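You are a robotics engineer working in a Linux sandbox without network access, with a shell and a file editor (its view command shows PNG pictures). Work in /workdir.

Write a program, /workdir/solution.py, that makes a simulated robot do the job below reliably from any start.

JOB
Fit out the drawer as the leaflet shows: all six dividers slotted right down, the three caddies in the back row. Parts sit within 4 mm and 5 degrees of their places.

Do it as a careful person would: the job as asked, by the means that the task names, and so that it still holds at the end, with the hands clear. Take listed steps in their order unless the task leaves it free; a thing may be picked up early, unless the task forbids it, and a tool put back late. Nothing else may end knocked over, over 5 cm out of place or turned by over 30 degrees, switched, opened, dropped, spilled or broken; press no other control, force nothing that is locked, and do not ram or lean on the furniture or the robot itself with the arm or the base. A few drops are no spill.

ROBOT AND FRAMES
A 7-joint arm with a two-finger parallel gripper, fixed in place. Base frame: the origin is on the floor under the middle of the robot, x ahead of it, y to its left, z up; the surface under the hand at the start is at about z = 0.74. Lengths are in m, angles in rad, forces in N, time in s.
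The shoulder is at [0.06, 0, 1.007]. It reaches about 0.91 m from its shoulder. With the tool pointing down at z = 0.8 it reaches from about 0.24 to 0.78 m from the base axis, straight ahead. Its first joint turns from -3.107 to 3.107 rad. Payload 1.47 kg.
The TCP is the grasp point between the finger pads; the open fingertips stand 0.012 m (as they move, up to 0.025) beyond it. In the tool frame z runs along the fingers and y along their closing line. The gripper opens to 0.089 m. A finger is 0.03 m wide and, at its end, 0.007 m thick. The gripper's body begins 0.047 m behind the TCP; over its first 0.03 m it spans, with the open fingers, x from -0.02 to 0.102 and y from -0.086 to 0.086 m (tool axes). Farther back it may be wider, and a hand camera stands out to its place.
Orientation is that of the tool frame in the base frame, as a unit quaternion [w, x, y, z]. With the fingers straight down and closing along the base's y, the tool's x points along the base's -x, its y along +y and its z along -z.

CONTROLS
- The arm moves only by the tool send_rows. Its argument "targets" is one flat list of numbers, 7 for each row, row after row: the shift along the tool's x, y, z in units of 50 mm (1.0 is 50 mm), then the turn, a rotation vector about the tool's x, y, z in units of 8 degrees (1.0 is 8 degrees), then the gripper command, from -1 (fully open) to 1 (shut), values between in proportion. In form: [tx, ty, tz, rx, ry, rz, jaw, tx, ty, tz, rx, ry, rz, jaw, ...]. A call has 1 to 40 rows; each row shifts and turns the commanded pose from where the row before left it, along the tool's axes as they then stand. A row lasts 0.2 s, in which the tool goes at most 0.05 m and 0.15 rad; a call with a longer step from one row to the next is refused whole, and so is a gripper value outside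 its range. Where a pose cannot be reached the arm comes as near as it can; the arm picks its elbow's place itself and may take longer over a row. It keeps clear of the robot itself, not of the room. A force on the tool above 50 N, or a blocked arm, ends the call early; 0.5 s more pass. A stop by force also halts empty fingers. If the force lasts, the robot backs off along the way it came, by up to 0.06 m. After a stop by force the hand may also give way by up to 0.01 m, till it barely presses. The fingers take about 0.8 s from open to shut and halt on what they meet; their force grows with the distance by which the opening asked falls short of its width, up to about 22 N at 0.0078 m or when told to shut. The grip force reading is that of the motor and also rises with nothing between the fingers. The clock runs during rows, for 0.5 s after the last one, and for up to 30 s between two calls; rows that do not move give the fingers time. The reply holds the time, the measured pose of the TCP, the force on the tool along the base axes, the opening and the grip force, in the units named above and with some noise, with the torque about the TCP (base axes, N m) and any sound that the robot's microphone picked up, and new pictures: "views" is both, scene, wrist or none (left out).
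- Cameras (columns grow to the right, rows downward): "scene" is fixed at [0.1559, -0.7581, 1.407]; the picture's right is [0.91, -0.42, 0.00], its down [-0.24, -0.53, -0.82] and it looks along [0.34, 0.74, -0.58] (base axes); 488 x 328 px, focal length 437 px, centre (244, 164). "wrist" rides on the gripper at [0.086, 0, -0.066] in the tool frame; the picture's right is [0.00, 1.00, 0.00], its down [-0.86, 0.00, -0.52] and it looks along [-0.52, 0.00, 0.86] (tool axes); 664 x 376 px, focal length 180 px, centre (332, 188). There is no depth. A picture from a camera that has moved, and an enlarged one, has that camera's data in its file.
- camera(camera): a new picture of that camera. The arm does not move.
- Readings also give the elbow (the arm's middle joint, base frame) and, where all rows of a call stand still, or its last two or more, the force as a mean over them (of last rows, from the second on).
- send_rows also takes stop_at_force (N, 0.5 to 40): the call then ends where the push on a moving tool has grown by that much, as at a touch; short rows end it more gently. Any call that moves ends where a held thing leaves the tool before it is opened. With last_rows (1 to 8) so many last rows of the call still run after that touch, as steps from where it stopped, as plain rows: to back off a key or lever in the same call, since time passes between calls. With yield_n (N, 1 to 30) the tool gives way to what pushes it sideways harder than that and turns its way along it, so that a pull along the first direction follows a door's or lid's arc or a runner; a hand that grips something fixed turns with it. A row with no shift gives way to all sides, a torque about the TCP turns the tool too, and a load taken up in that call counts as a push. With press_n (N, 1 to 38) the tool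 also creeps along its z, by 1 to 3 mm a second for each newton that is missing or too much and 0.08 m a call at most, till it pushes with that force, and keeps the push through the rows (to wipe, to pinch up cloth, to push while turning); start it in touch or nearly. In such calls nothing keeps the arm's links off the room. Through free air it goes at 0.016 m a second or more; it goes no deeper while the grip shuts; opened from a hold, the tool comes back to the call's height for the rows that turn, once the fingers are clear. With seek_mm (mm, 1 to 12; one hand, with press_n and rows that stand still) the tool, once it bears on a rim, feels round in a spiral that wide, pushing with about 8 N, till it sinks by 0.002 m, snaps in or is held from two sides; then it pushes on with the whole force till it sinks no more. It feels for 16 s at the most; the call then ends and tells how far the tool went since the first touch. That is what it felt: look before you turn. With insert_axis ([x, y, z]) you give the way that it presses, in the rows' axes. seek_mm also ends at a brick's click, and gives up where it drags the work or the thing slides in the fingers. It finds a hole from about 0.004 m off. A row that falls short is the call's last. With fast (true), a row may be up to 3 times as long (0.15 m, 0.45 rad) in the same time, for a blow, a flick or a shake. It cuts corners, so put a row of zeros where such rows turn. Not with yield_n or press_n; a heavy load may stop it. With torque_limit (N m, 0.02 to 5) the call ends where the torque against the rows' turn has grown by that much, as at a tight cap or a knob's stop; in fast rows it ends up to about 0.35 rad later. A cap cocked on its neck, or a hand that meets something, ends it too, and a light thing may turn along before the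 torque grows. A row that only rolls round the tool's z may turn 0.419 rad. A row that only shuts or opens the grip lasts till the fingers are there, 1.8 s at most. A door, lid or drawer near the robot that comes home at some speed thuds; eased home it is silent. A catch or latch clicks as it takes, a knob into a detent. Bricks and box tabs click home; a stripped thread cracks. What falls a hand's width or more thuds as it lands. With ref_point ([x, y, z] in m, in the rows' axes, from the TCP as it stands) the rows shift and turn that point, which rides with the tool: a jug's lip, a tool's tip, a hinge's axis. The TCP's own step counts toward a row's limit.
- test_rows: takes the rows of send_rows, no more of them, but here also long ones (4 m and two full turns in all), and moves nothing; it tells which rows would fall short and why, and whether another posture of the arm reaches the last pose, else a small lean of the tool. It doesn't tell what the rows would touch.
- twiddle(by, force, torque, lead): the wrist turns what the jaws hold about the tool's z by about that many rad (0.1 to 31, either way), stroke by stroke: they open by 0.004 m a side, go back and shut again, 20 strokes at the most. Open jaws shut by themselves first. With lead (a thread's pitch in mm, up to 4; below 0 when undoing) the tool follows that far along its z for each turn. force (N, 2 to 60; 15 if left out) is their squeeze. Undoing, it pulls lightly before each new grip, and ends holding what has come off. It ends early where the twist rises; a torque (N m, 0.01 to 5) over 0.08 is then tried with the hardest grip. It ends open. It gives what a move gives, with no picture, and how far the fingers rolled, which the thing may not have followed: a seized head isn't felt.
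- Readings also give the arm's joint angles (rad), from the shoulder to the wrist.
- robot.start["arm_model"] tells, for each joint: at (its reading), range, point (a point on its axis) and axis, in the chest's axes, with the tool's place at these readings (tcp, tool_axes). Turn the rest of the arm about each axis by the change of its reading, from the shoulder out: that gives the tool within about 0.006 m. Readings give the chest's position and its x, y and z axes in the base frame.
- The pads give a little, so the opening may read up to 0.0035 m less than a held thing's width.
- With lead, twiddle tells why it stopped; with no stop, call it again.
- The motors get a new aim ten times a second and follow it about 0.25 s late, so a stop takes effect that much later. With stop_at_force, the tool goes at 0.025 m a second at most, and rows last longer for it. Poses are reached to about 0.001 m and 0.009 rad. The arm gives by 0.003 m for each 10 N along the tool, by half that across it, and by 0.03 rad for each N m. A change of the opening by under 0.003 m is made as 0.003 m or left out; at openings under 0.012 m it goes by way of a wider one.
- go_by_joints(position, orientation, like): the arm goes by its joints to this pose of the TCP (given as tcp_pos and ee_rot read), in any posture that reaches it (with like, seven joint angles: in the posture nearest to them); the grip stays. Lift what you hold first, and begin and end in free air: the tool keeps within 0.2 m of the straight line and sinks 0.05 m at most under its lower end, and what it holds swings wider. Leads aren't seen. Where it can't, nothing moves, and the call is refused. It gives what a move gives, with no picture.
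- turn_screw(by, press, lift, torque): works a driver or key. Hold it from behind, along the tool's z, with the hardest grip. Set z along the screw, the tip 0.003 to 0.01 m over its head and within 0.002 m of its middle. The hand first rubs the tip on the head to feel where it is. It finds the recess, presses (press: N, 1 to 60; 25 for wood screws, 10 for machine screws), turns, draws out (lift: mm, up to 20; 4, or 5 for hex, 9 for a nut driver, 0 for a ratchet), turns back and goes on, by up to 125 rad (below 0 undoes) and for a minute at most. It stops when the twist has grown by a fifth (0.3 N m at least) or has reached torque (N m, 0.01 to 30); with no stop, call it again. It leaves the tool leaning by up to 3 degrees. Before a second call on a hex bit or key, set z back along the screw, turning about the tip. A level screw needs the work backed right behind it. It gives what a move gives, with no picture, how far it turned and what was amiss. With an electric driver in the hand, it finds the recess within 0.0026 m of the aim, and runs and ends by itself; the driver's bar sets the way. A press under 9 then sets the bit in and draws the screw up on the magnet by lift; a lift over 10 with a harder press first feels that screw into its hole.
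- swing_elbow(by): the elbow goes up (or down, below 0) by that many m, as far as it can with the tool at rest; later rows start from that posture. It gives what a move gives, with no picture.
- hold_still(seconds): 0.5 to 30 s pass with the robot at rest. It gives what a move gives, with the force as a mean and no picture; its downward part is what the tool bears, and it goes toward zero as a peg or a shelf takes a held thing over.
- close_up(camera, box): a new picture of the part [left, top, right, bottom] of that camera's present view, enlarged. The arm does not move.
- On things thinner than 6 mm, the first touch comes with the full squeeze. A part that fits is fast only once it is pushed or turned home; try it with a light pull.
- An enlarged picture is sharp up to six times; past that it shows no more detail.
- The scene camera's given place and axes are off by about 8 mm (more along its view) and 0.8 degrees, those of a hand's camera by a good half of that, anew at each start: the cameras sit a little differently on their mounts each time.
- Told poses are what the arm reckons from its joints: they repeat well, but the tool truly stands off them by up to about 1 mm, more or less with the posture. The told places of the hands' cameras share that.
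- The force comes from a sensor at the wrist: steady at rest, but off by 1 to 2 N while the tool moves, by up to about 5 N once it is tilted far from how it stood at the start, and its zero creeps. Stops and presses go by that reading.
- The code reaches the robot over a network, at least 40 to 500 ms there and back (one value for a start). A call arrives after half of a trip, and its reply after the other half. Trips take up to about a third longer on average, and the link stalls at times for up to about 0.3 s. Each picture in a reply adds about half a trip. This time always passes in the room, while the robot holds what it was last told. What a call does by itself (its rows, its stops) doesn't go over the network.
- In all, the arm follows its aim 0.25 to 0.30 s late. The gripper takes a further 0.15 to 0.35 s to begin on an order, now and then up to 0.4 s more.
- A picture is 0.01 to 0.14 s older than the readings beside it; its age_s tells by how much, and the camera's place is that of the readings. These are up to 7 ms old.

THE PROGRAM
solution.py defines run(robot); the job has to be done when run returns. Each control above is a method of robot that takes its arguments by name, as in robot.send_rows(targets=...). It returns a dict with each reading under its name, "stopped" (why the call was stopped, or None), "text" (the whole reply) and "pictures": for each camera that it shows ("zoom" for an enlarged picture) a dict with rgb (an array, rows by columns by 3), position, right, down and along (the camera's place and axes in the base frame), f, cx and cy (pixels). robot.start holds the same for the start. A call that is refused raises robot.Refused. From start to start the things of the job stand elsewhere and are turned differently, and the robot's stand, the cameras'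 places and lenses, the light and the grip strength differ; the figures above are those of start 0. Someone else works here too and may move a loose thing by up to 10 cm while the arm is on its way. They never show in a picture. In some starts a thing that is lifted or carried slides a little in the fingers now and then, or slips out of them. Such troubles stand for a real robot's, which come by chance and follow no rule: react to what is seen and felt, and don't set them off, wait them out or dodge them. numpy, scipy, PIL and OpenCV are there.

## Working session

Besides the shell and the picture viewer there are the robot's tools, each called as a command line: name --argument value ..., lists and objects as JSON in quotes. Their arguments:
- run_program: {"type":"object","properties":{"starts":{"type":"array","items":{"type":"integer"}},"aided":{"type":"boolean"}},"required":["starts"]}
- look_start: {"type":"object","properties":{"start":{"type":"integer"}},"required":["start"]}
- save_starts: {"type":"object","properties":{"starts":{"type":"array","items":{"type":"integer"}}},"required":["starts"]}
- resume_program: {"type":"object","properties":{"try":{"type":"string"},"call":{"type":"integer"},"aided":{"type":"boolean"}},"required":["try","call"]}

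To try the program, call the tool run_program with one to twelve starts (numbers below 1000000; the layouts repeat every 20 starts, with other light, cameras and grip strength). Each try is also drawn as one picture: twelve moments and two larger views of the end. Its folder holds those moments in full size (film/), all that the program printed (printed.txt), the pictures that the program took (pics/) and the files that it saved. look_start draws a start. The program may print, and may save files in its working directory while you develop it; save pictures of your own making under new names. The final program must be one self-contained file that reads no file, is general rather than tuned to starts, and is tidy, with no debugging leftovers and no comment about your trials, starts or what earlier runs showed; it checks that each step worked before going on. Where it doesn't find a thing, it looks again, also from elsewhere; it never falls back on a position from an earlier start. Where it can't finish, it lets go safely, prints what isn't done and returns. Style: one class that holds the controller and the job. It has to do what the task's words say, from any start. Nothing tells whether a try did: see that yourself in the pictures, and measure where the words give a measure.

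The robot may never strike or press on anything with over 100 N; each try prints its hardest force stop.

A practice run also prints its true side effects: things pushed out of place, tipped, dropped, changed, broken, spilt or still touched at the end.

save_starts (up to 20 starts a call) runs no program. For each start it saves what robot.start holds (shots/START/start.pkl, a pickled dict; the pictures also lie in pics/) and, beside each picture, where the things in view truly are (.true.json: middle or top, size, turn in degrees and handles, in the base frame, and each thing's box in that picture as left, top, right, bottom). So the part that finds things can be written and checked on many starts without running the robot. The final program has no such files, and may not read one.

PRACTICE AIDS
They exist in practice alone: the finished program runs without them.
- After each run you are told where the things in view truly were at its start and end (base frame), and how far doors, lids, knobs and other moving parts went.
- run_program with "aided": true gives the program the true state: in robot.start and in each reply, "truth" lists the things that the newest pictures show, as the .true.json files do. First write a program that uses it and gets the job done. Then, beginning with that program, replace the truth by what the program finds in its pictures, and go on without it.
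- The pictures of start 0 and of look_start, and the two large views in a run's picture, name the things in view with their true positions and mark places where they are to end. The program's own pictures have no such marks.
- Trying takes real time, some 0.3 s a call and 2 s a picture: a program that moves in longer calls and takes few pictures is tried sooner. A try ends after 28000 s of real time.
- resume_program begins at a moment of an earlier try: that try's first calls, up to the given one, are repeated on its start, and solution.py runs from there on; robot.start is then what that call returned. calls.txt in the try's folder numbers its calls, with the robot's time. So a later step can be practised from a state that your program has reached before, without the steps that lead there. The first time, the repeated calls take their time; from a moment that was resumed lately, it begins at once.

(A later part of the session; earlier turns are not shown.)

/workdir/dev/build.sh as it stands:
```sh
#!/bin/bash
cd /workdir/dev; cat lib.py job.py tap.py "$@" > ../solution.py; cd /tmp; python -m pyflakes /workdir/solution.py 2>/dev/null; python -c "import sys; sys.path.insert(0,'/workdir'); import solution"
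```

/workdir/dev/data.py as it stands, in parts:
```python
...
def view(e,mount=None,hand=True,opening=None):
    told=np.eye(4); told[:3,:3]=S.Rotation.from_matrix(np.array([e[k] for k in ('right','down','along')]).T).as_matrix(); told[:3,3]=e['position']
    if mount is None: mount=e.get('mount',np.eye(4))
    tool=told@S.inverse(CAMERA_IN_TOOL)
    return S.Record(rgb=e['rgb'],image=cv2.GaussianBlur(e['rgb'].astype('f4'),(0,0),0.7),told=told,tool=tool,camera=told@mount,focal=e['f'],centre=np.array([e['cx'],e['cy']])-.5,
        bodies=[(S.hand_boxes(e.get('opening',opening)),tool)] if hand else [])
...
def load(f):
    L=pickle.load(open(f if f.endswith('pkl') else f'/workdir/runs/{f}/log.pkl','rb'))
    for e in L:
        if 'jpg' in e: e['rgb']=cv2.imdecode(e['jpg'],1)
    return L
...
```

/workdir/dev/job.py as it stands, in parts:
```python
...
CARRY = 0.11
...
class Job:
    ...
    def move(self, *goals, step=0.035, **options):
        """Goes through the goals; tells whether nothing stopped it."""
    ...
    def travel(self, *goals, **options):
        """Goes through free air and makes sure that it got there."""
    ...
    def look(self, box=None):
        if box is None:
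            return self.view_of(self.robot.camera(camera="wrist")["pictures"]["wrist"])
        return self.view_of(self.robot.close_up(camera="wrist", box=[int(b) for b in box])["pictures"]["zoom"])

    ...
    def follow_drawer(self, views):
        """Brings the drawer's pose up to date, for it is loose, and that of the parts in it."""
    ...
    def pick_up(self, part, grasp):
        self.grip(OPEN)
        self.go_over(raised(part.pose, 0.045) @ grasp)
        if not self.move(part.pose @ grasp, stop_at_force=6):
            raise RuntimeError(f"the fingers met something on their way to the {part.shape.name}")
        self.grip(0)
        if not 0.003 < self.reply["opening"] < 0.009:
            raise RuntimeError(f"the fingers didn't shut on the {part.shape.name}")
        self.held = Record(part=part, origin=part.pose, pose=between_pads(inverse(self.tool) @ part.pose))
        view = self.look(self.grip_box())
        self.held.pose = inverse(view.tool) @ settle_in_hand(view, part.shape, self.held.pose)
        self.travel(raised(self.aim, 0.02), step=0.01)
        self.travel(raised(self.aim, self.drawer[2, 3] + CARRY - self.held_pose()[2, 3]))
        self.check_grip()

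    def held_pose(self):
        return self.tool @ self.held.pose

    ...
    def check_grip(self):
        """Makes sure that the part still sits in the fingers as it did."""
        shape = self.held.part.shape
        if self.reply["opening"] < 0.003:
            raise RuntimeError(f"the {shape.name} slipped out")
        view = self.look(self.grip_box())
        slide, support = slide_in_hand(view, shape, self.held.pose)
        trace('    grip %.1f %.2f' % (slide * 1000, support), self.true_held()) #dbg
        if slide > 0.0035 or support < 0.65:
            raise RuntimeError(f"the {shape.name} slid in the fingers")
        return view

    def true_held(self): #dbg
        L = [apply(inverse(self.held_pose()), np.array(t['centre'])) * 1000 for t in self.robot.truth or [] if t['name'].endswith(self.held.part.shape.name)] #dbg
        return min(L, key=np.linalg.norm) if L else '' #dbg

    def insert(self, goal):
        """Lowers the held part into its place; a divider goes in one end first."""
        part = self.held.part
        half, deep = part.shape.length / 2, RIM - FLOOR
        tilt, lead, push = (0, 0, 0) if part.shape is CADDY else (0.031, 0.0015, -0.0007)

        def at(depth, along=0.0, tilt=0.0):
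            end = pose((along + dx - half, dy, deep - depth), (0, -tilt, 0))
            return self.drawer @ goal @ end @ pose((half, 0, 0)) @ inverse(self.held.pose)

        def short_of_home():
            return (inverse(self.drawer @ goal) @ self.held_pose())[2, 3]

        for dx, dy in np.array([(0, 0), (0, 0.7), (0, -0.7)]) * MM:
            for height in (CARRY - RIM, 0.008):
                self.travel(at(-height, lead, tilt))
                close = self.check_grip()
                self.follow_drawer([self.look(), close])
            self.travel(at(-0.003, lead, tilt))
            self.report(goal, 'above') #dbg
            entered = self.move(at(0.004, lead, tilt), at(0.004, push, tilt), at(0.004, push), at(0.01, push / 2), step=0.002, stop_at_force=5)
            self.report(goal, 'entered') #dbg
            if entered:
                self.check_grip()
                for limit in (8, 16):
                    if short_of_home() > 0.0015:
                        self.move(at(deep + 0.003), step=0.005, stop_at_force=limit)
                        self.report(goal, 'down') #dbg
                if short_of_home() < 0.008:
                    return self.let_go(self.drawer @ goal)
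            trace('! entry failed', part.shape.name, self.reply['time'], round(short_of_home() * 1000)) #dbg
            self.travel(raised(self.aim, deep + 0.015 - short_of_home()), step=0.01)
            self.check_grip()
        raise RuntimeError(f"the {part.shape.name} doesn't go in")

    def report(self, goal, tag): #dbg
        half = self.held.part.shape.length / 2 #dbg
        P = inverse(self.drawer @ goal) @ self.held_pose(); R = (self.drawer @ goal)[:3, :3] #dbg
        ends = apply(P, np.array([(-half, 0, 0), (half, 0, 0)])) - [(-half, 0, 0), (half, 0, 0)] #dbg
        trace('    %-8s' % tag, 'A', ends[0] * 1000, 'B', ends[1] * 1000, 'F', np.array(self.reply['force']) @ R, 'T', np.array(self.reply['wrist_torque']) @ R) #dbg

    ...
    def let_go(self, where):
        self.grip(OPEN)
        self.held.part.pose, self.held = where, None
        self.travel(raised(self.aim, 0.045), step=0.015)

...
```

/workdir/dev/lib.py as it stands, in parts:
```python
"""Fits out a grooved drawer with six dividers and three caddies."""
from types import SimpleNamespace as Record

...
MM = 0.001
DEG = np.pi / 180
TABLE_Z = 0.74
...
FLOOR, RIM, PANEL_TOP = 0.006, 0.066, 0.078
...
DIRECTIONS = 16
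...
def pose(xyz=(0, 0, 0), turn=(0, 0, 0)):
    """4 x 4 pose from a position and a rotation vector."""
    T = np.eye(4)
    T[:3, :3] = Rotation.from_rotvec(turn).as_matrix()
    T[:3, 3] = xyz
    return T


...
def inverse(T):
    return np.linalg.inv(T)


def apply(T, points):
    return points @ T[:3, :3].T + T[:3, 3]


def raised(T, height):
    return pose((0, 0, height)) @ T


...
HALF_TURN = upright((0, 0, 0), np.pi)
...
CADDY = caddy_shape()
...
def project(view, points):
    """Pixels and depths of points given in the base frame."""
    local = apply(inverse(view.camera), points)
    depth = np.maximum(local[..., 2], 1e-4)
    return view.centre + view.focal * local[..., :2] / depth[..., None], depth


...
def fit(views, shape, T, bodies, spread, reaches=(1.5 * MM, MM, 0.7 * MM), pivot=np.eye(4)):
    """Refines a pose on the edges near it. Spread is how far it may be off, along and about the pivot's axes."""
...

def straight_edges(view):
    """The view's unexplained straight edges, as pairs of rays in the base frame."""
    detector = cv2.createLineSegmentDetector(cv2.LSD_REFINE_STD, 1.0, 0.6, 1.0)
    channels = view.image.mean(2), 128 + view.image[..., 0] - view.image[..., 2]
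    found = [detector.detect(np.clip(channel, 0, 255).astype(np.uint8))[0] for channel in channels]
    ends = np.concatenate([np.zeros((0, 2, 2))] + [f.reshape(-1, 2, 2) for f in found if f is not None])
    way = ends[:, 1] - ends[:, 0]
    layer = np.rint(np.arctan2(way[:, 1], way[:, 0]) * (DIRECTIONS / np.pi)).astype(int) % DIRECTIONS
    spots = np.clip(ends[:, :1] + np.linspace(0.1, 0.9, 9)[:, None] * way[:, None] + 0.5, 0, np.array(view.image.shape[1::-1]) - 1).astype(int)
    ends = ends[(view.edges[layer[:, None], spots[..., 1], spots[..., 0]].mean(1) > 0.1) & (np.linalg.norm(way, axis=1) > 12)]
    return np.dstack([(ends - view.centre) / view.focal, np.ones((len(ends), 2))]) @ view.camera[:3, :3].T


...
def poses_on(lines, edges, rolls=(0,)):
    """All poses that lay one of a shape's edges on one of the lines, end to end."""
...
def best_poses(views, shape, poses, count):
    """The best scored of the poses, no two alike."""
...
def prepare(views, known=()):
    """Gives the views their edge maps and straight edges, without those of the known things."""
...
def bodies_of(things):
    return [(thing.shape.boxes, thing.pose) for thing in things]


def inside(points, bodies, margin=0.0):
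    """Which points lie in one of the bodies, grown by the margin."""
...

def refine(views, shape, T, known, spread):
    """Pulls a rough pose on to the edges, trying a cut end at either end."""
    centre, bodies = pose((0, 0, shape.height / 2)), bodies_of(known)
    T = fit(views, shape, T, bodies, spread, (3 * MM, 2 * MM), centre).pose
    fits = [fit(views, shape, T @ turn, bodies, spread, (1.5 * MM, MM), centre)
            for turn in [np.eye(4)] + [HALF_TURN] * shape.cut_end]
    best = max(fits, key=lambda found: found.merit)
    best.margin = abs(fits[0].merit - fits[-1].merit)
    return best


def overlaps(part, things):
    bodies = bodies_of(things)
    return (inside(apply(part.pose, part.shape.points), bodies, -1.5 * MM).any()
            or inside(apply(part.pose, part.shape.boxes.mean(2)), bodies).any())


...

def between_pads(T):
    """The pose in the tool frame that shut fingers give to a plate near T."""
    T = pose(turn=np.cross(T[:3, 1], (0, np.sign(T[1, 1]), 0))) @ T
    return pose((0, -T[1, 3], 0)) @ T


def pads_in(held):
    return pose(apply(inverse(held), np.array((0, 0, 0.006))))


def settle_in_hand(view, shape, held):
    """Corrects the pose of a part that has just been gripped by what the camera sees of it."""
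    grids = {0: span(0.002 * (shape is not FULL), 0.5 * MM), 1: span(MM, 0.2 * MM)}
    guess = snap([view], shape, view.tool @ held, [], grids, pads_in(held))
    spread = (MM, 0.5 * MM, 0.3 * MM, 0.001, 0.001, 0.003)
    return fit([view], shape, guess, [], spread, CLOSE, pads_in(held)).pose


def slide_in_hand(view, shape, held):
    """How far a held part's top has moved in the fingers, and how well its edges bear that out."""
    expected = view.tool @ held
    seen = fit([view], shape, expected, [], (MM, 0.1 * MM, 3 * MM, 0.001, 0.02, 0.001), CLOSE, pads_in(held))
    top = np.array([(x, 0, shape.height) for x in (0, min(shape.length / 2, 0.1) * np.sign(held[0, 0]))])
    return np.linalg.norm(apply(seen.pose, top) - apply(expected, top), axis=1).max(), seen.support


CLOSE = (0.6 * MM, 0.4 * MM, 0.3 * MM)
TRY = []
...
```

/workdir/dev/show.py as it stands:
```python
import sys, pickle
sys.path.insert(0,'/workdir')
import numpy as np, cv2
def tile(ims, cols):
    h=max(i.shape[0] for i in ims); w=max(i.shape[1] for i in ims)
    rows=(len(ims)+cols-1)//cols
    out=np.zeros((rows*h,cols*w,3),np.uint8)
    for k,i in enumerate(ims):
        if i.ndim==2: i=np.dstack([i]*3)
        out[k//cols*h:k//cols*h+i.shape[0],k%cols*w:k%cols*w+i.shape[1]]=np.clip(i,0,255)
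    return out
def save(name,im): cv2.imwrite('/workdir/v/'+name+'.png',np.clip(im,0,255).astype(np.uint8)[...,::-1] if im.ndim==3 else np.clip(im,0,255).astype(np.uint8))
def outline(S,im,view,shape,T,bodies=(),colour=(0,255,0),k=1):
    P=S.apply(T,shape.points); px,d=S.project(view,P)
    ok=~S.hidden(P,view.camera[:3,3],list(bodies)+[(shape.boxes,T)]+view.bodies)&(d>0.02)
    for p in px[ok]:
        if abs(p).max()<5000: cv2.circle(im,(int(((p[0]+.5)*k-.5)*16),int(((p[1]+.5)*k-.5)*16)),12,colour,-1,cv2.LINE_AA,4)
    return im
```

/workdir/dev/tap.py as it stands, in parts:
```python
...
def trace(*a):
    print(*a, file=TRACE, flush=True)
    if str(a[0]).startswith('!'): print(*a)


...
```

```bash
cd /workdir; for s in 2 15 16; do echo == $s; grep -B7 'entry failed' runs/019_start$s/trace.txt | grep -e grip -e above -e entered -e drawer | cut -c1-130 | head -16; done; echo; grep -e grip runs/019_start18/trace.txt | head -5; head -1 runs/019_start{2,15,16,18}/trace.txt | grep cal
```

```text
== 2
    grip 0.4 0.97 [-1.01  0.25 29.08]
    drawer [ 0.   -0.1  -0.16 -0.16 -0.19  0.18] 0.87 487
    grip 0.6 1.00 [-0.95  0.68 28.68]
    drawer [ 0.33 -0.23 -0.21  0.01 -0.07 -0.42] 0.91 326
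    above    A [ 1.07 -0.39 63.21] B [ 0.95  0.48 70.71] F [-0.14 -0.14 -0.4 ] T [ 0.02 -0.02  0.  ]
    entered  A [ 0.29 -0.41 55.81] B [ 0.17 -1.07 63.31] F [ 2.4  -0.57  0.6 ] T [0.01 0.01 0.05]
    grip 0.8 0.97 [-0.1   0.56 28.15]
    drawer [-0.54  0.1  -0.19  0.1  -0.1   0.27] 0.91 538
    grip 0.4 1.00 [-0.59  1.2  28.16]
    drawer [ 0.17 -0.19 -0.15  0.13 -0.03 -0.06] 0.93 326
    above    A [ 1.27  0.51 63.17] B [ 1.16  1.3  70.34] F [-0.28 -0.28 -0.5 ] T [ 0.04 -0.04  0.01]
    entered  A [ 0.05 -0.06 55.88] B [-0.04  1.19 62.22] F [ 0.99 -0.85  0.1 ] T [-0.05 -0.05  0.11]
    grip 0.2 1.00 [-0.19  0.03 28.46]
    drawer [ 0.1   0.38 -0.03 -0.44  0.02  0.46] 0.89 551
    grip 0.2 1.00 [-0.26  0.72 28.56]
    drawer [ 0.03 -0.18 -0.08 -0.03 -0.1  -0.62] 0.89 331
== 15
    grip 1.2 1.00 [-0.38  0.56 28.61]
    drawer [ 0.02 -0.33 -0.03 -0.75  0.13 -0.15] 0.86 531
    grip 0.9 1.00 [ 0.04  0.14 28.4 ]
    drawer [ 0.19 -0.14 -0.05 -0.24 -0.15  0.25] 0.90 342
    above    A [ 1.49  0.79 62.37] B [ 1.36 -0.47 70.19] F [-0.21  0.35 -0.4 ] T [-0.06 -0.01 -0.  ]
    entered  A [ 0.64  0.04 54.86] B [ 0.53 -0.13 62.3 ] F [ 1.56  0.14 -1.  ] T [-0.09 -0.18  0.03]
    grip 1.3 1.00 [-0.34 -0.57 29.02]
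    drawer [-0.1   0.62 -0.07 -0.79  0.16 -0.14] 0.88 574
    grip 0.7 1.00 [-0.22 -0.46 28.82]
    drawer [-0.31 -0.34 -0.08 -0.18 -0.29 -0.41] 0.88 350
    above    A [ 1.21 -0.34 64.2 ] B [ 1.12  0.07 70.74] F [-0.07  0.07 -0.7 ] T [-0.03 -0.    0.01]
    entered  A [ 0.04  0.47 56.17] B [ 0.04  0.88 56.48] F [ 3.04 -0.35  0.7 ] T [-0.04 -0.    0.01]
    grip 1.2 1.00 [ 0.02  0.16 28.81]
    drawer [ 0.33  0.37  0.23 -0.87  0.13  0.29] 0.86 573
    grip 1.1 1.00 [-0.35  0.15 28.31]
    drawer [-0.24 -0.23 -0.02 -0.07 -0.06 -0.03] 0.92 348
== 16
    grip 1.4 1.00 [-1.45  1.53 28.46]
    drawer [-0.26 -0.13  0.34  0.03  0.39 -0.33] 0.89 421
    grip 1.4 1.00 [-1.13  1.09 28.65]
    drawer [ 0.01  0.06  0.08  0.15 -0.03 -0.39] 0.89 296
    above    A [ 1.33  0.   63.94] B [ 1.24  0.57 70.41] F [ 0.21  0.07 -0.4 ] T [-0.01  0.04  0.  ]
    entered  A [ 0.19  0.82 55.29] B [ 0.09  0.31 62.47] F [3.39 0.14 0.7 ] T [-0.03 -0.03 -0.  ]
    grip 0.8 0.96 [-1.35  0.49 29.36]
    drawer [ 0.17  0.15  0.23 -0.01  0.35  0.39] 0.88 413
    grip 1.4 1.00 [-0.03  1.42 28.22]
    drawer [-0.16 -0.13  0.13  0.08 -0.09  0.05] 0.91 304
    above    A [ 1.01  1.27 62.71] B [ 0.92  0.65 69.45] F [-0.07 -0.07 -0.7 ] T [ 0.02 -0.01 -0.  ]
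    entered  A [ 0.09  0.85 55.61] B [ 0.    0.68 62.34] F [ 3.32 -0.08  0.9 ] T [ 0.04 -0.01 -0.01]
    grip 0.5 0.93 [-1.02  0.83 28.65]
    drawer [ 0.19 -0.11  0.27 -0.    0.39  0.21] 0.89 417
    grip 1.3 1.00 [ 0.68  1.52 27.62]
    drawer [-0.09  0.03  0.18  0.06 -0.05 -0.25] 0.92 301

    grip 5.3 0.98 [-0.38 -0.36 27.49]
    grip 4.6 0.95 [ 0.42 -0.04 26.88]
    grip 4.6 0.95 [-0.06 -0.36 26.71]
    grip 4.7 0.98 [ 0.18 -0.53 27.23]
    grip 5.2 0.94 [-0.33  0.1  28.28]
cal 6 0.97 [-0.11  3.66  5.24  3.36  3.66 -1.72] [393.68 401.08 748.42   0.39  -0.19 785.25]
cal 6 0.94 [ 0.07  0.3   9.62  3.19 -1.26  4.66] [499.64 295.91 748.44   2.26   0.34 785.21]
cal 4 0.94 [ 0.96  4.53 14.86 -0.38  1.8  -0.67] [462.86 402.73 747.66   1.17   0.41 787.38]
cal 6 0.95 [-3.19  2.08  2.66  0.31 -0.73  4.55] [412.67 -96.2  749.82  -0.59  -0.47  -2.82]
```

```bash
cd /workdir/dev; python - <<'EOF'
from data import *
BY={s.name:s for s in S.SHAPES}
ims=[]
L=[e for e in load('019_start18') if e['held']]
for i in (0,1):
    e=L[i]; v=view(e); ims.append(outline(S,e['rgb'].copy(),v,S.LONG,v.tool@L[1]['held'][1]))
for run,t in (('019_start2',145),('019_start16',98)):
    L=load(run); L=[e for e in L if e['held'] and e['tag'].endswith('insert') and e['time'] and e['time']<t]
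    e=L[-1]; v=view(e); im=outline(S,e['rgb'].copy(),v,S.LONG,v.tool@e['held'][1]); ims.append(outline(S,im,v,S.DRAWER,e['drawer'],colour=(255,0,0)))
save('a',tile(ims,2))
EOF
```

```text
Traceback (most recent call last):
  File "<stdin>", line 9, in <module>
IndexError: list index out of range
```

View /workdir/v/a.png

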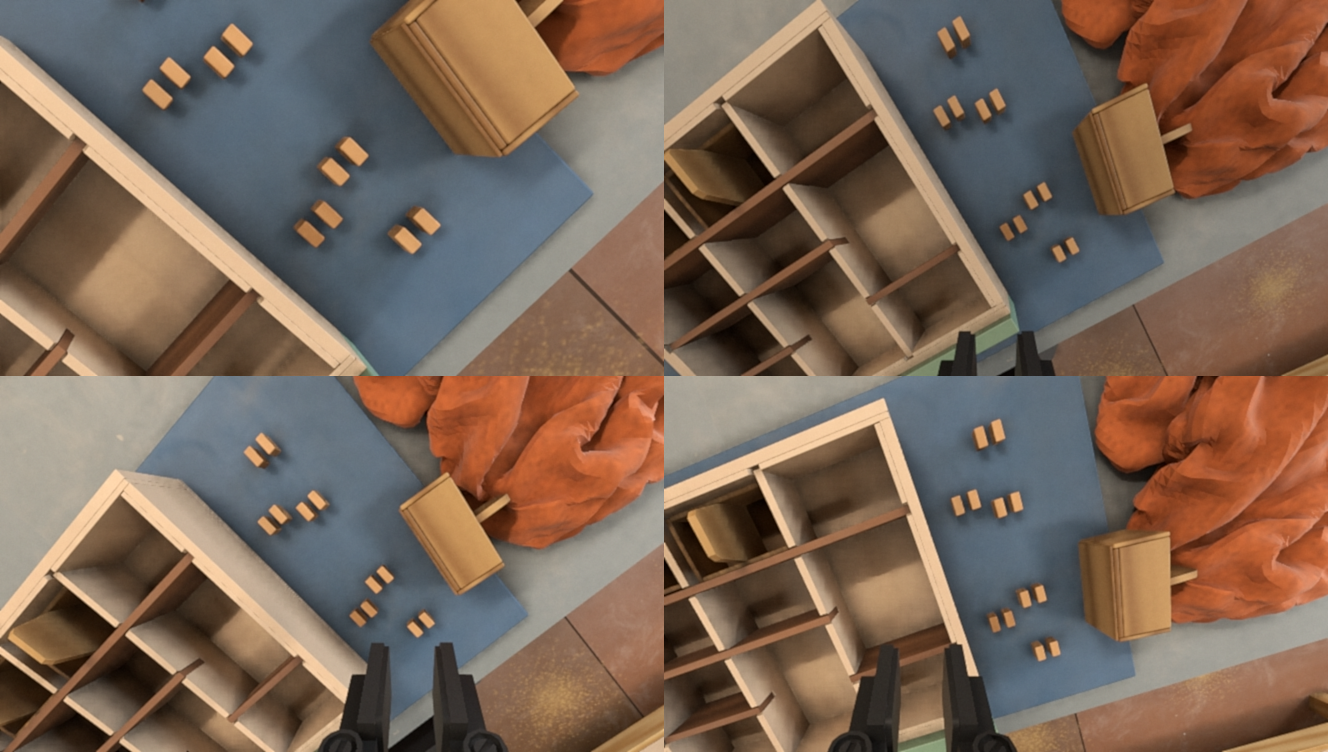

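```bash
cd /workdir/dev; cat > t9.py <<'EOF'
from data import *
import collections
BY={s.name:s for s in S.SHAPES}
def truth(e,name,P):
    L=[S.apply(S.inverse(P),np.array(t['centre']))*1000 for t in e['truth'] or [] if t['name'].endswith(name)]
    return min(L,key=np.linalg.norm) if L else np.full(3,np.nan)
def free(v,sh,held):
    f=S.fit([v],sh,v.tool@held,[],(0.001,0.0001,0.003,0.001,0.02,0.001),S.CLOSE,S.pads_in(held)); return S.inverse(v.tool)@f.pose,f.support
def top(sh,held,ref): return S.apply(held,np.array([(x,0,sh.height) for x in (0,min(sh.length/2,0.1)*np.sign(ref[0,0]))]))
X=collections.defaultdict(list); D=collections.defaultdict(list)
for run in sorted(glob.glob('../runs/01[89]_*')):
    L=load(run.split('/')[-1]); 
    for i,e in enumerate(L):
        if e['tag'].endswith('pick_up') and e['held']:
            sh=BY[e['held'][0]]; v=view(e); h0=e['held'][1]; h1=S.inverse(v.tool)@S.settle_in_hand(v,sh,h0); sg=np.sign(h0[0,0])
            ref,s0=free(v,sh,h1); rest=[]
            for g in L[i+1:]:
                if not g['held']: break
                if g['tag'].endswith('check_grip'): rest.append(g)
            t0=np.nanmean([truth(g,sh.name,g['tool']@h0) for g in rest[:3]],0)*(sg,sg,1); t1=np.nanmean([truth(g,sh.name,g['tool']@h1) for g in rest[:3]],0)*(sg,sg,1)
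            X[sh.name].append(np.r_[t0,t1])
            for g in rest:
                w=view(g); a,s1=free(w,sh,h1); b,s2=free(w,sh,ref)
                D[sh.name].append((np.linalg.norm(top(sh,a,h1)-top(sh,h1,h1),axis=1).max()*1000,np.linalg.norm(top(sh,b,h1)-top(sh,ref,h1),axis=1).max()*1000,s1,s2))
for k in X:
    x=np.array(X[k]); d=np.array(D[k]); print(k,len(x),'mean',np.nanmean(x,0),'sd',np.nanstd(x,0)); print('    slide vs nominal',np.percentile(d[:,0],[50,90,99,100]),'vs ref',np.percentile(d[:,1],[50,90,99,100]),'support',d[:,2].min().round(2),d[:,3].min().round(2))
EOF
python t9.py 2>&1 | grep -v Warn
```

```text
long divider 38 mean [ 0.14 -0.08 28.34  0.43 -0.23 28.28] sd [0.62 0.41 0.85 0.54 0.47 0.86]
    slide vs nominal [0.72 1.42 4.99 5.31] vs ref [0.58 1.56 2.04 2.36] support 0.73 0.83
full-width divider 11 mean [ 0.65 -0.11 28.81  0.65 -0.26 28.95] sd [0.42 0.44 0.44 0.42 0.35 0.45]
    slide vs nominal [0.6  1.67 2.2  2.24] vs ref [1.06 2.04 2.15 2.16] support 1.0 1.0
middle divider 8 mean [ 0.75 -0.01 28.29  0.68 -0.14 28.3 ] sd [0.59 0.17 1.01 0.32 0.2  1.  ]
    slide vs nominal [0.6  1.12 1.53 1.68] vs ref [0.44 1.08 1.41 1.43] support 0.69 0.82
short divider 20 mean [ 0.36 -0.12 28.54  0.57 -0.3  28.54] sd [0.67 0.37 0.52 0.45 0.5  0.52]
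    slide vs nominal [0.65 1.24 1.47 1.54] vs ref [0.45 0.98 1.14 1.19] support 0.88 0.89
caddy 26 mean [ 0.41  0.21 39.94  0.85  0.04 39.89] sd [0.6  0.36 0.73 0.59 0.46 0.71]
    slide vs nominal [0.61 0.88 2.15 2.24] vs ref [0.25 0.67 0.79 0.84] support 0.83 0.84
```

```bash
cd /workdir/dev; python - <<'EOF'
s=open('job.py').read()
a=s.index("    def insert(self, goal):"); b=s.index("    def report(self, goal, tag)")
new='''    def insert(self, goal):
        """Lowers the held part into its place. A divider goes in one end first and feels for the groove's bottom."""
        part = self.held.part
        half, deep = part.shape.length / 2, RIM - FLOOR
        tilt, lead = (0, 0) if part.shape is CADDY else (0.031, 0.0015)

        def at(depth, along, tilt=0.0):
            end = pose((along - half, aside, deep - depth), (0, -tilt, 0))
            return self.drawer @ goal @ end @ pose((half, 0, 0)) @ inverse(self.held.pose)

        def offset(x):
            return apply(inverse(self.drawer @ goal) @ self.held_pose(), np.array((x, 0, 0))) - (x, 0, 0)

        for aside in np.array((0, 0.7, -0.7)) * MM:
            for height in (CARRY - RIM, 0.008):
                self.travel(at(-height, lead, tilt))
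                close = self.check_grip()
                self.follow_drawer([self.look(), close])
            self.travel(at(-0.003, lead, tilt))
            self.report(goal, 'above') #dbg
            entered, along = self.move(at(0.004, lead, tilt), step=0.002, stop_at_force=5), -0.8 * lead
            if entered and lead and not self.move(at(0.004, along, tilt), step=0.0004, stop_at_force=3):
                along = offset(-half)[0] + 0.4 * MM
            self.report(goal, 'pushed') #dbg
            if entered and self.move(at(0.004, along), at(0.01, 0.7 * along), step=0.002, stop_at_force=6):
                self.report(goal, 'entered') #dbg
                self.check_grip()
                for limit in (8, 16):
                    if offset(0)[2] > 0.0015:
                        self.move(at(deep + 0.003, 0.7 * along), step=0.005, stop_at_force=limit)
                        self.report(goal, 'down') #dbg
                if offset(0)[2] < 0.008:
                    return self.let_go(self.drawer @ goal)
            self.report(goal, 'failed') #dbg
            trace('! entry failed', part.shape.name, self.reply['time'], round(offset(0)[2] * 1000)) #dbg
            self.travel(raised(self.aim, deep + 0.015 - offset(0)[2]), step=0.01)
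            self.check_grip()
        raise RuntimeError(f"the {part.shape.name} doesn't go in")

'''
s=s[:a]+new+s[b:]
s=s.replace('''        self.held.pose = inverse(view.tool) @ settle_in_hand(view, part.shape, self.held.pose)
''','''        self.held.pose = settle_in_hand(view, part.shape, self.held.pose)
        self.held.seen = see_in_hand(view, part.shape, self.held.pose).pose
''')
s=s.replace('''        slide, support = slide_in_hand(view, shape, self.held.pose)
        trace('    grip %.1f %.2f' % (slide * 1000, support), self.true_held()) #dbg
        if slide > 0.0035 or support < 0.65:
''','''        seen = see_in_hand(view, shape, self.held.seen)
        top = np.array([(x, 0, shape.height) for x in (0, min(shape.length / 2, 0.1) * np.sign(seen.pose[0, 0]))])
        slide = np.linalg.norm(apply(seen.pose, top) - apply(self.held.seen, top), axis=1).max()
        trace('    grip %.1f %.2f' % (slide * 1000, seen.support), self.true_held()) #dbg
        if slide > 0.0032 or seen.support < 0.65:
''')
open('job.py','w').write(s)
s=open('lib.py').read()
a=s.index("    return fit([view], shape, guess, [], spread, CLOSE"); b=s.index("CLOSE = (")
s=s[:a]+'''    return inverse(view.tool) @ fit([view], shape, guess, [], spread, CLOSE, pads_in(held)).pose


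def see_in_hand(view, shape, held):
    """The best fit, in the tool frame, of a part that may have slid between the pads."""
    seen = fit([view], shape, view.tool @ held, [], (MM, 0.1 * MM, 3 * MM, 0.001, 0.02, 0.001), CLOSE, pads_in(held))
    seen.pose = inverse(view.tool) @ seen.pose
    return seen


'''+s[b:]
open('lib.py','w').write(s)
EOF
./build.sh
cat > mkdrops.py <<'EOF'
from data import *
D=[]
for run in sorted(glob.glob('../runs/019_*')):
    L=[e for e in load(run.split('/')[-1]) if e.get('note')]
    for i in range(0,len(L),3):
        es=L[i:i+3]
        for e in es: e.pop('rgb')
        D.append(dict(run=run.split('/')[-1],es=es))
L=load('018_start6')[-3:]
for e in L:
    e.pop('rgb'); e['note']=('caddy',np.array([0.33,-0.27,0.78])); e['parts']=[(n,(None if n=='caddy' and P[1,3]<-0.15 else P)) for n,P in e['parts']]
D.append(dict(run='018_start6',es=L))
pickle.dump(D,open('drops.pkl','wb'))
ims=[]
for k,d in enumerate(D):
    e=d['es'][0]; im=cv2.imdecode(e['jpg'],1); im=cv2.resize(im,(400,226),interpolation=cv2.INTER_AREA)
    cv2.putText(im,'%d %s'%(k,e['note'][0][:6]),(3,16),0,0.6,(255,255,0),2); ims.append(im)
print(len(D)); save('a',tile(ims[:16],4)); save('b',tile(ims[16:],4))
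EOF
python mkdrops.py
```

```text
34
```

View /workdir/v/a.png

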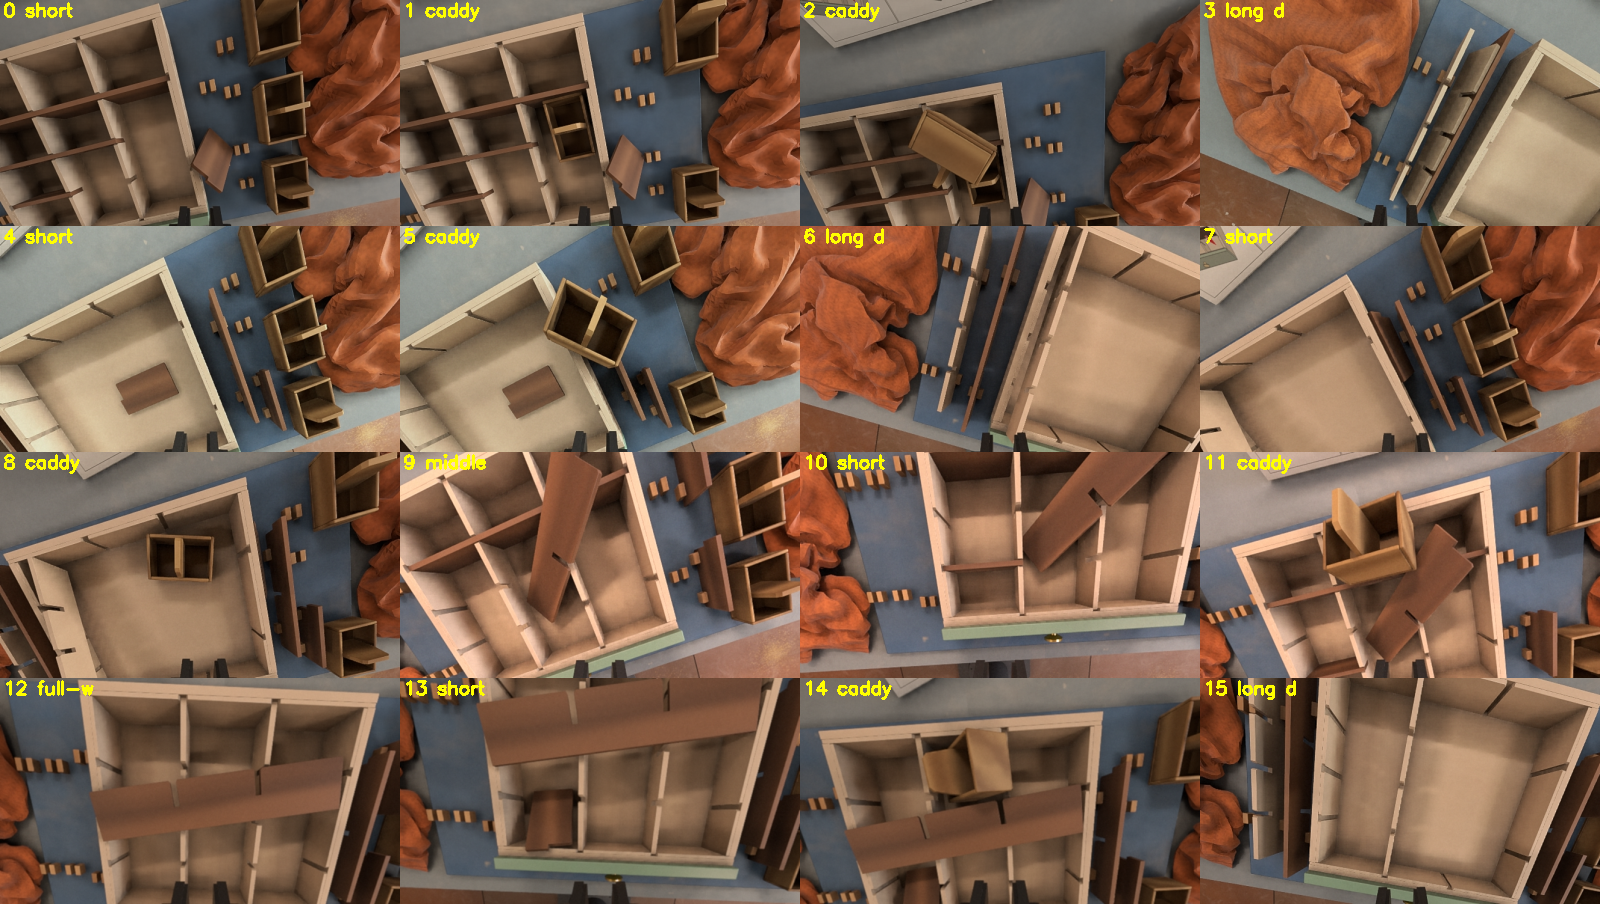

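View /workdir/v/b.png

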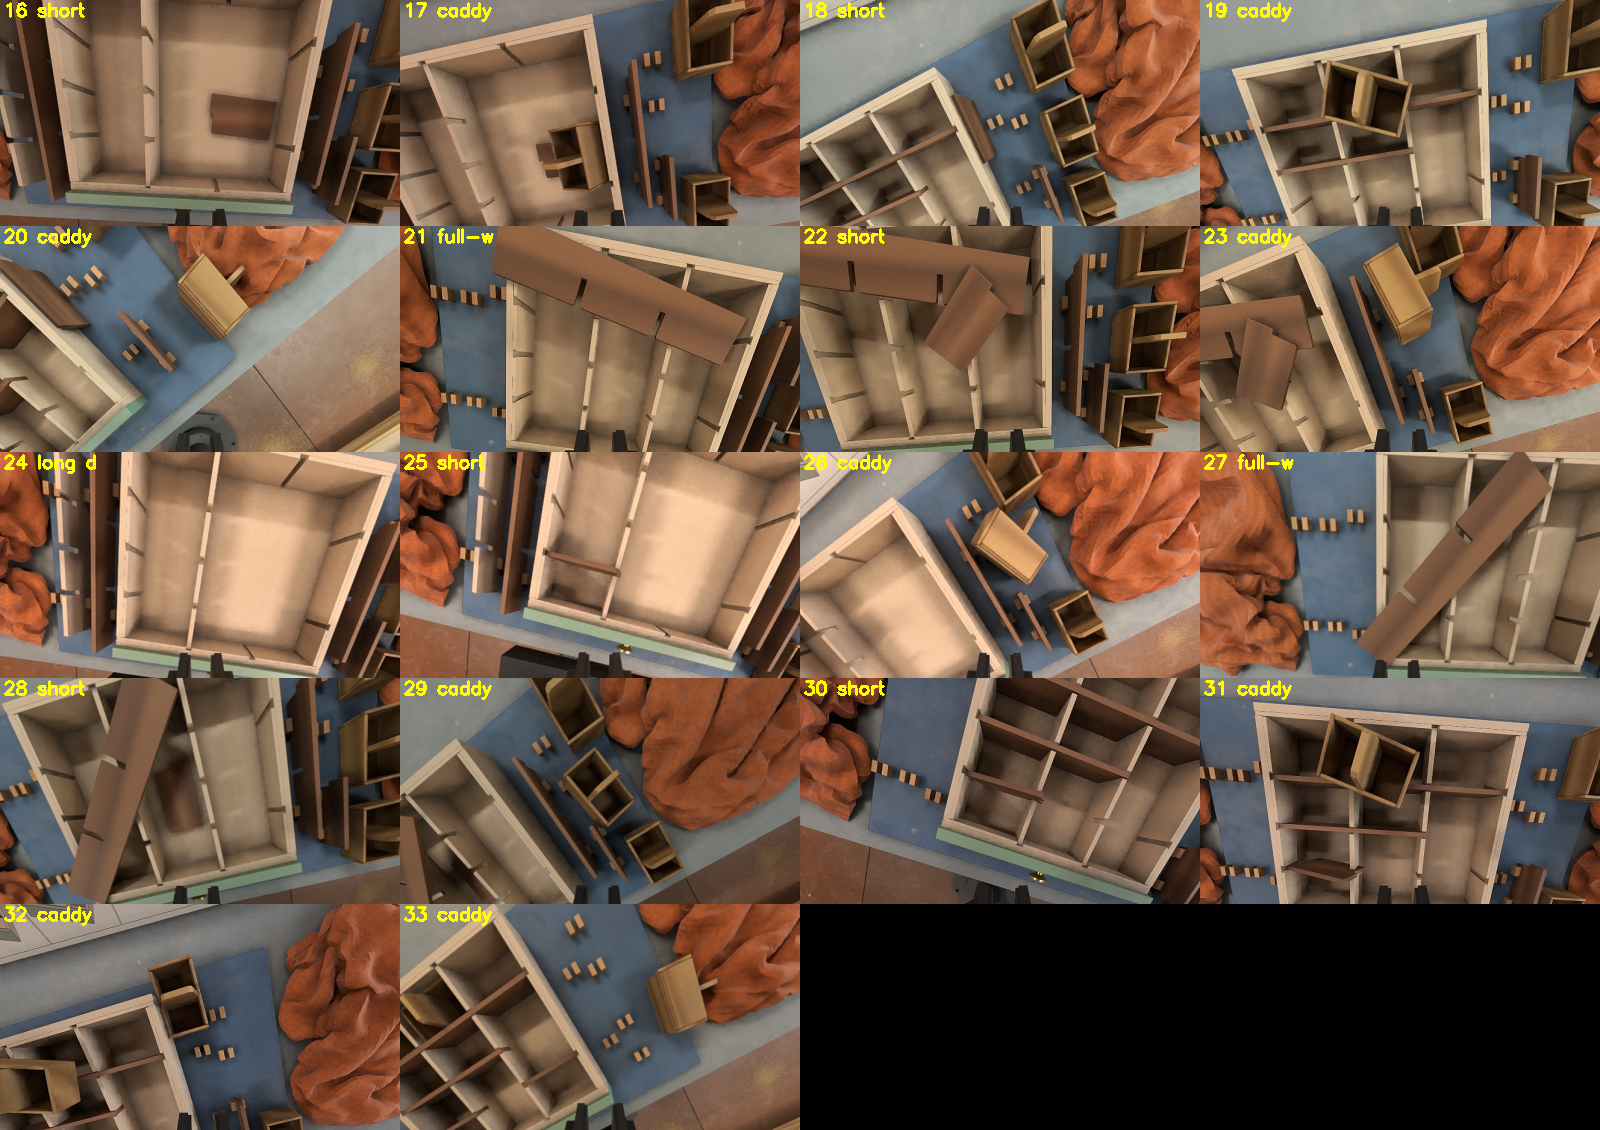

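```bash
cd /workdir/dev; python - <<'EOF'
s=open('lib.py').read()
s=s.replace('''def between_pads(T):''','''def line_scores(views, lines):
    """For lines in space, the edge map's mean along each in each view."""
    scores = []
    for view in views:
        ends = project(view, lines)[0]
        scores.append(edge_along(view, ends))
    return np.array(scores)


def space_lines(views, spot, count=50):
    """Straight edges near the spot on which the views agree, the longest and clearest first."""
    lines = []
    for first, second in permutations(views, 2):
        eye, other = first.camera[:3, 3], second.camera[:3, 3]
        normals = [np.cross(view.rays[:, 0], view.rays[:, 1]) for view in (first, second)]
        normals = [n / np.linalg.norm(n, axis=1, keepdims=True) for n in normals]
        a, b = np.nonzero(np.abs(normals[0] @ normals[1].T) < np.cos(8 * DEG))
        slopes = np.einsum("nij,nj->ni", first.rays[a], normals[1][b])
        ends = eye + first.rays[a] * ((normals[1][b] @ (other - eye))[:, None] / (slopes + 1e-12))[..., None]
        near = (np.linalg.norm(ends[..., :2] - spot[:2], axis=2) < 0.3) & (np.abs(ends[..., 2] - TABLE_Z - 0.08) < 0.09)
        lines.append(ends[near.all(1)])
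    lines = np.concatenate(lines)
    scores = np.sort([edge_along(view, project(view, lines)[0]) for view in views], axis=0)
    worth = (scores[-2] + scores.mean(0)) * np.sqrt(np.linalg.norm(lines[:, 1] - lines[:, 0], axis=1))
    lines, best = lines[np.argsort(-worth)[:2000]], []
    while len(lines) and len(best) < count:
        best.append(lines[0])
        lines = lines[np.min([np.linalg.norm(lines - line, axis=2).max(1) for line in (lines[0], lines[0, ::-1])], 0) > 0.003]
    return np.array(best).reshape(-1, 2, 3)


def find_fallen(views, spot, shape, known):
    """The best fit of the shape in any pose near the spot."""
    prepare(views, known)
    edges = shape.edges[np.linalg.norm(shape.edges[:, 1] - shape.edges[:, 0], axis=1) > 0.04]
    poses = poses_on(space_lines(views, spot), edges, np.arange(0, 360, 12) * DEG)
    poses = poses[(poses[:, 2, :3] @ shape.edges[:, 0].T).min(1) + poses[:, 2, 3] > TABLE_Z - 0.008]
    fits = [refine(views, shape, T, known, ANY, flips(shape)) for T in best_poses(views, shape, poses, 10)]
    TRY[:] = fits
    return max((found for found in fits if not overlaps(found, known, 3 * MM)), key=lambda found: found.merit, default=NOTHING)


def flips(shape):
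    """The turns after which a shape looks much the same."""
    centre = pose((0, 0, shape.height / 2))
    turns = [np.eye(4)] + [HALF_TURN] * shape.cut_end
    return turns + [centre @ pose(turn=(np.pi, 0, 0)) @ inverse(centre) @ turn for turn in turns if shape is not CADDY]


NOTHING = Record(support=0, count=0, merit=0)
ANY = (0.01, 0.01, 0.01, 0.2, 0.2, 0.2)


def between_pads(T):''')
a=s.index("def line_scores("); b=s.index("def space_lines(")
s=s[:a]+s[b:]
s=s.replace('''    way = ends[:, 1] - ends[:, 0]
    layer = np.rint(np.arctan2(way[:, 1], way[:, 0]) * (DIRECTIONS / np.pi)).astype(int) % DIRECTIONS
    spots = np.clip(ends[:, :1] + np.linspace(0.1, 0.9, 9)[:, None] * way[:, None] + 0.5, 0, np.array(view.image.shape[1::-1]) - 1).astype(int)
    ends = ends[(view.edges[layer[:, None], spots[..., 1], spots[..., 0]].mean(1) > 0.1) & (np.linalg.norm(way, axis=1) > 12)]
''','''    ends = ends[(edge_along(view, ends) > 0.1) & (np.linalg.norm(ends[:, 1] - ends[:, 0], axis=1) > 12)]
''')
s=s.replace('''def straight_edges(view):''','''def edge_along(view, ends):
    """The edge map's mean along lines between pairs of pixels."""
    way = ends[:, 1] - ends[:, 0]
    layer = np.rint(np.arctan2(way[:, 1], way[:, 0]) * (DIRECTIONS / np.pi)).astype(int) % DIRECTIONS
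    spots = ends[:, :1] + np.linspace(0.05, 0.95, 11)[:, None] * way[:, None] + 0.5
    spots = np.clip(spots, 0, np.array(view.image.shape[1::-1]) - 1).astype(int)
    return view.edges[layer[:, None], spots[..., 1], spots[..., 0]].mean(1)


def straight_edges(view):''')
s=s.replace('''def refine(views, shape, T, known, spread):
    """Pulls a rough pose on to the edges, trying a cut end at either end."""''','''def refine(views, shape, T, known, spread, turns=None):
    """Pulls a rough pose on to the edges, trying a cut end at either end."""''').replace("for turn in [np.eye(4)] + [HALF_TURN] * shape.cut_end]\n    best","for turn in turns or [np.eye(4)] + [HALF_TURN] * shape.cut_end]\n    best")
s=s.replace("best.margin = abs(fits[0].merit - fits[-1].merit)","best.margin = best.merit - sorted([0] + [f.merit for f in fits])[-2]")
s=s.replace('''def overlaps(part, things):
    bodies = bodies_of(things)
    return (inside(apply(part.pose, part.shape.points), bodies, -1.5 * MM).any()''','''def overlaps(part, things, depth=1.5 * MM):
    bodies = bodies_of(things)
    return (inside(apply(part.pose, part.shape.points), bodies, -min(depth, 2.5 * MM)).any()''')
s=s.replace("from types import","from itertools import permutations\nfrom types import")
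open('lib.py','w').write(s)
EOF
cat > t10.py <<'EOF'
from data import *
BY={s.name:s for s in S.SHAPES}
D=pickle.load(open('drops.pkl','rb')); ims=[]; extra=[]; run=None; out={}
sel=[int(a) for a in sys.argv[1:]]
old=pickle.load(open('dropposes.pkl','rb')) if sel else {}
for k,d in enumerate(D):
    if d['run']!=run: extra=[]; run=d['run']
    e=d['es'][0]; name,spot=e['note']; sh=BY[name]
    if sel and k not in sel:
        if k in old: extra.append(S.Record(shape=sh,pose=old[k]))
        continue
    for g in d['es']: g['rgb']=cv2.imdecode(g['jpg'],1)
    V=[view(g) for g in d['es']]
    known=[S.Record(shape=S.DRAWER,pose=e['drawer'])]+[S.Record(shape=BY[n],pose=P) for n,P in e['parts'] if P is not None]+extra
    t=time.time(); f=S.find_fallen(V,spot,sh,known); t=time.time()-t
    if not f.count: print(k,name,'none'); continue
    c=S.apply(f.pose,np.array((0,0,sh.height/2)))
    T=min([x for g in d['es'] for x in g['truth'] if x['name'].endswith(name)],key=lambda x:np.linalg.norm(x['centre']-c))
    others=[g.merit for g in S.TRY if np.linalg.norm(S.apply(g.pose,np.array((0,0,sh.height/2)))-c)>0.01]
    print(k,name[:6],'%.2f %d m%d next%d flip%d'%(f.support,f.count,f.merit,max(others+[0]),f.margin),'err',np.round((c-T['centre'])*1000),'tilt',round(np.degrees(np.arccos(f.pose[2,2]))),T.get('tilt'),'%.0fs'%t)
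    if np.linalg.norm(c-T['centre'])<0.005: extra.append(f); out[k]=f.pose
    if sel: ims+=[outline(S,g['rgb'].copy(),v,sh,f.pose,S.bodies_of(known)) for g,v in zip(d['es'],V)]
if sel: save('a',tile(ims,3))
else: pickle.dump(out,open('dropposes.pkl','wb'))
EOF
python t10.py
```

```text
0 short  0.86 268 m199 next0 flip72 err [ 0.  0. -0.] tilt 98 98 3s
1 caddy 0.86 470 m350 next49 flip350 err [ 0.  0. -1.] tilt 0 0 2s
2 caddy 0.45 136 m27 next27 flip27 err [125. 152. -72.] tilt 121 90 2s
3 long d 0.58 233 m79 next74 flip19 err [-288.  -37.  -25.] tilt 55 0 3s
4 short  0.97 296 m276 next0 flip88 err [1. 0. 1.] tilt 91 90 2s
5 caddy 0.85 579 m422 next39 flip422 err [ 1.  0. -0.] tilt 12 12 2s
6 long d 0.89 511 m407 next198 flip158 err [ 0.  0. -0.] tilt 14 14 2s
7 short  0.83 154 m106 next33 flip15 err [207. 159.  -6.] tilt 126 22 2s
8 caddy 0.84 563 m396 next27 flip396 err [0. 1. 0.] tilt 0 0 2s
9 middle 0.90 553 m444 next86 flip220 err [ 0.  0. -0.] tilt 110 110 2s
10 short  0.84 160 m113 next119 flip4 err [ 3. -2. -1.] tilt 179 0 2s
11 caddy 0.43 146 m26 next19 flip26 err [ 58. 138. -50.] tilt 24 29 2s
12 full-w 0.80 610 m388 next0 flip145 err [-1.  1. -1.] tilt 91 90 3s
13 short  0.69 102 m48 next43 flip2 err [-92. 212. -23.] tilt 140 90 2s
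14 caddy 0.36 157 m20 next10 flip20 err [ 55. 119. -41.] tilt 108 55 2s
15 long divider none
16 short  0.79 231 m145 next138 flip10 err [-40. 142.  24.] tilt 0 90 2s
17 caddy 0.77 441 m262 next35 flip262 err [-1.  1. -1.] tilt 36 36 2s
18 short  0.68 207 m95 next0 flip19 err [ 2. -1.  1.] tilt 11 17 3s
19 caddy 0.37 139 m19 next19 flip19 err [ 74.  56. -15.] tilt 132 0 2s
20 caddy 0.49 106 m25 next21 flip25 err [-182.   36.   43.] tilt 102 94 2s
21 full-w 0.95 807 m724 next0 flip293 err [ 0. -0. -0.] tilt 89 89 4s
22 short  0.85 274 m197 next0 flip86 err [ 1. -0. -1.] tilt 86 86 3s
23 caddy 0.28 161 m12 next11 flip12 err [-34.   9.  53.] tilt 73 93 3s
24 long divider none
25 short  0.72 247 m126 next48 flip23 err [-1. -6.  1.] tilt 158 21 2s
26 caddy 0.75 350 m198 next156 flip198 err [-0.  0. -1.] tilt 90 90 2s
27 full-w 0.93 653 m568 next0 flip274 err [ 0.  1. -1.] tilt 90 90 3s
28 short  0.51 112 m29 next41 flip0 err [-84. -92. -17.] tilt 55 0 2s
29 caddy 0.81 515 m340 next14 flip340 err [ 0.  0. -1.] tilt 17 17 2s
30 short  0.90 262 m210 next54 flip65 err [-1. -1.  0.] tilt 23 23 2s
31 caddy none
32 caddy 0.43 181 m33 next28 flip33 err [ 11. 174.   9.] tilt 95 0 3s
33 caddy 0.74 261 m141 next90 flip141 err [ 0. -2. -0.] tilt 86 90 2s
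```

```bash
cd /workdir/dev; cat > t11.py <<'EOF'
from data import *
BY={s.name:s for s in S.SHAPES}
D=pickle.load(open('drops.pkl','rb')); ims=[]
for k in map(int,sys.argv[1:]):
    d=D[k]; e=d['es'][0]; name,spot=e['note']; sh=BY[name]
    for g in d['es']: g['rgb']=cv2.imdecode(g['jpg'],1)
    V=[view(g) for g in d['es']]
    known=[S.Record(shape=S.DRAWER,pose=e['drawer'])]+[S.Record(shape=BY[n],pose=P) for n,P in e['parts'] if P is not None]
    S.prepare(V,known); L=S.space_lines(V,spot)
    print(k,[len(v.rays) for v in V])
    for v in V[:2]:
        im=v.rgb.copy()
        for r in v.rays:
            p=S.project(v,v.camera[:3,3]+r)[0]; cv2.line(im,tuple(p[0].round().astype(int)),tuple(p[1].round().astype(int)),(0,120,255),1)
        if v is V[1]:
            im=v.rgb.copy()
            for l in L:
                p=S.project(v,l)[0]; cv2.line(im,tuple(p[0].round().astype(int)),tuple(p[1].round().astype(int)),(0,255,0),1)
        ims.append(im)
save('a',tile(ims,2))
EOF
python t11.py 19 20 23
```

```text
19 [407, 377, 359]
20 [323, 365, 411]
23 [477, 475, 518]
```

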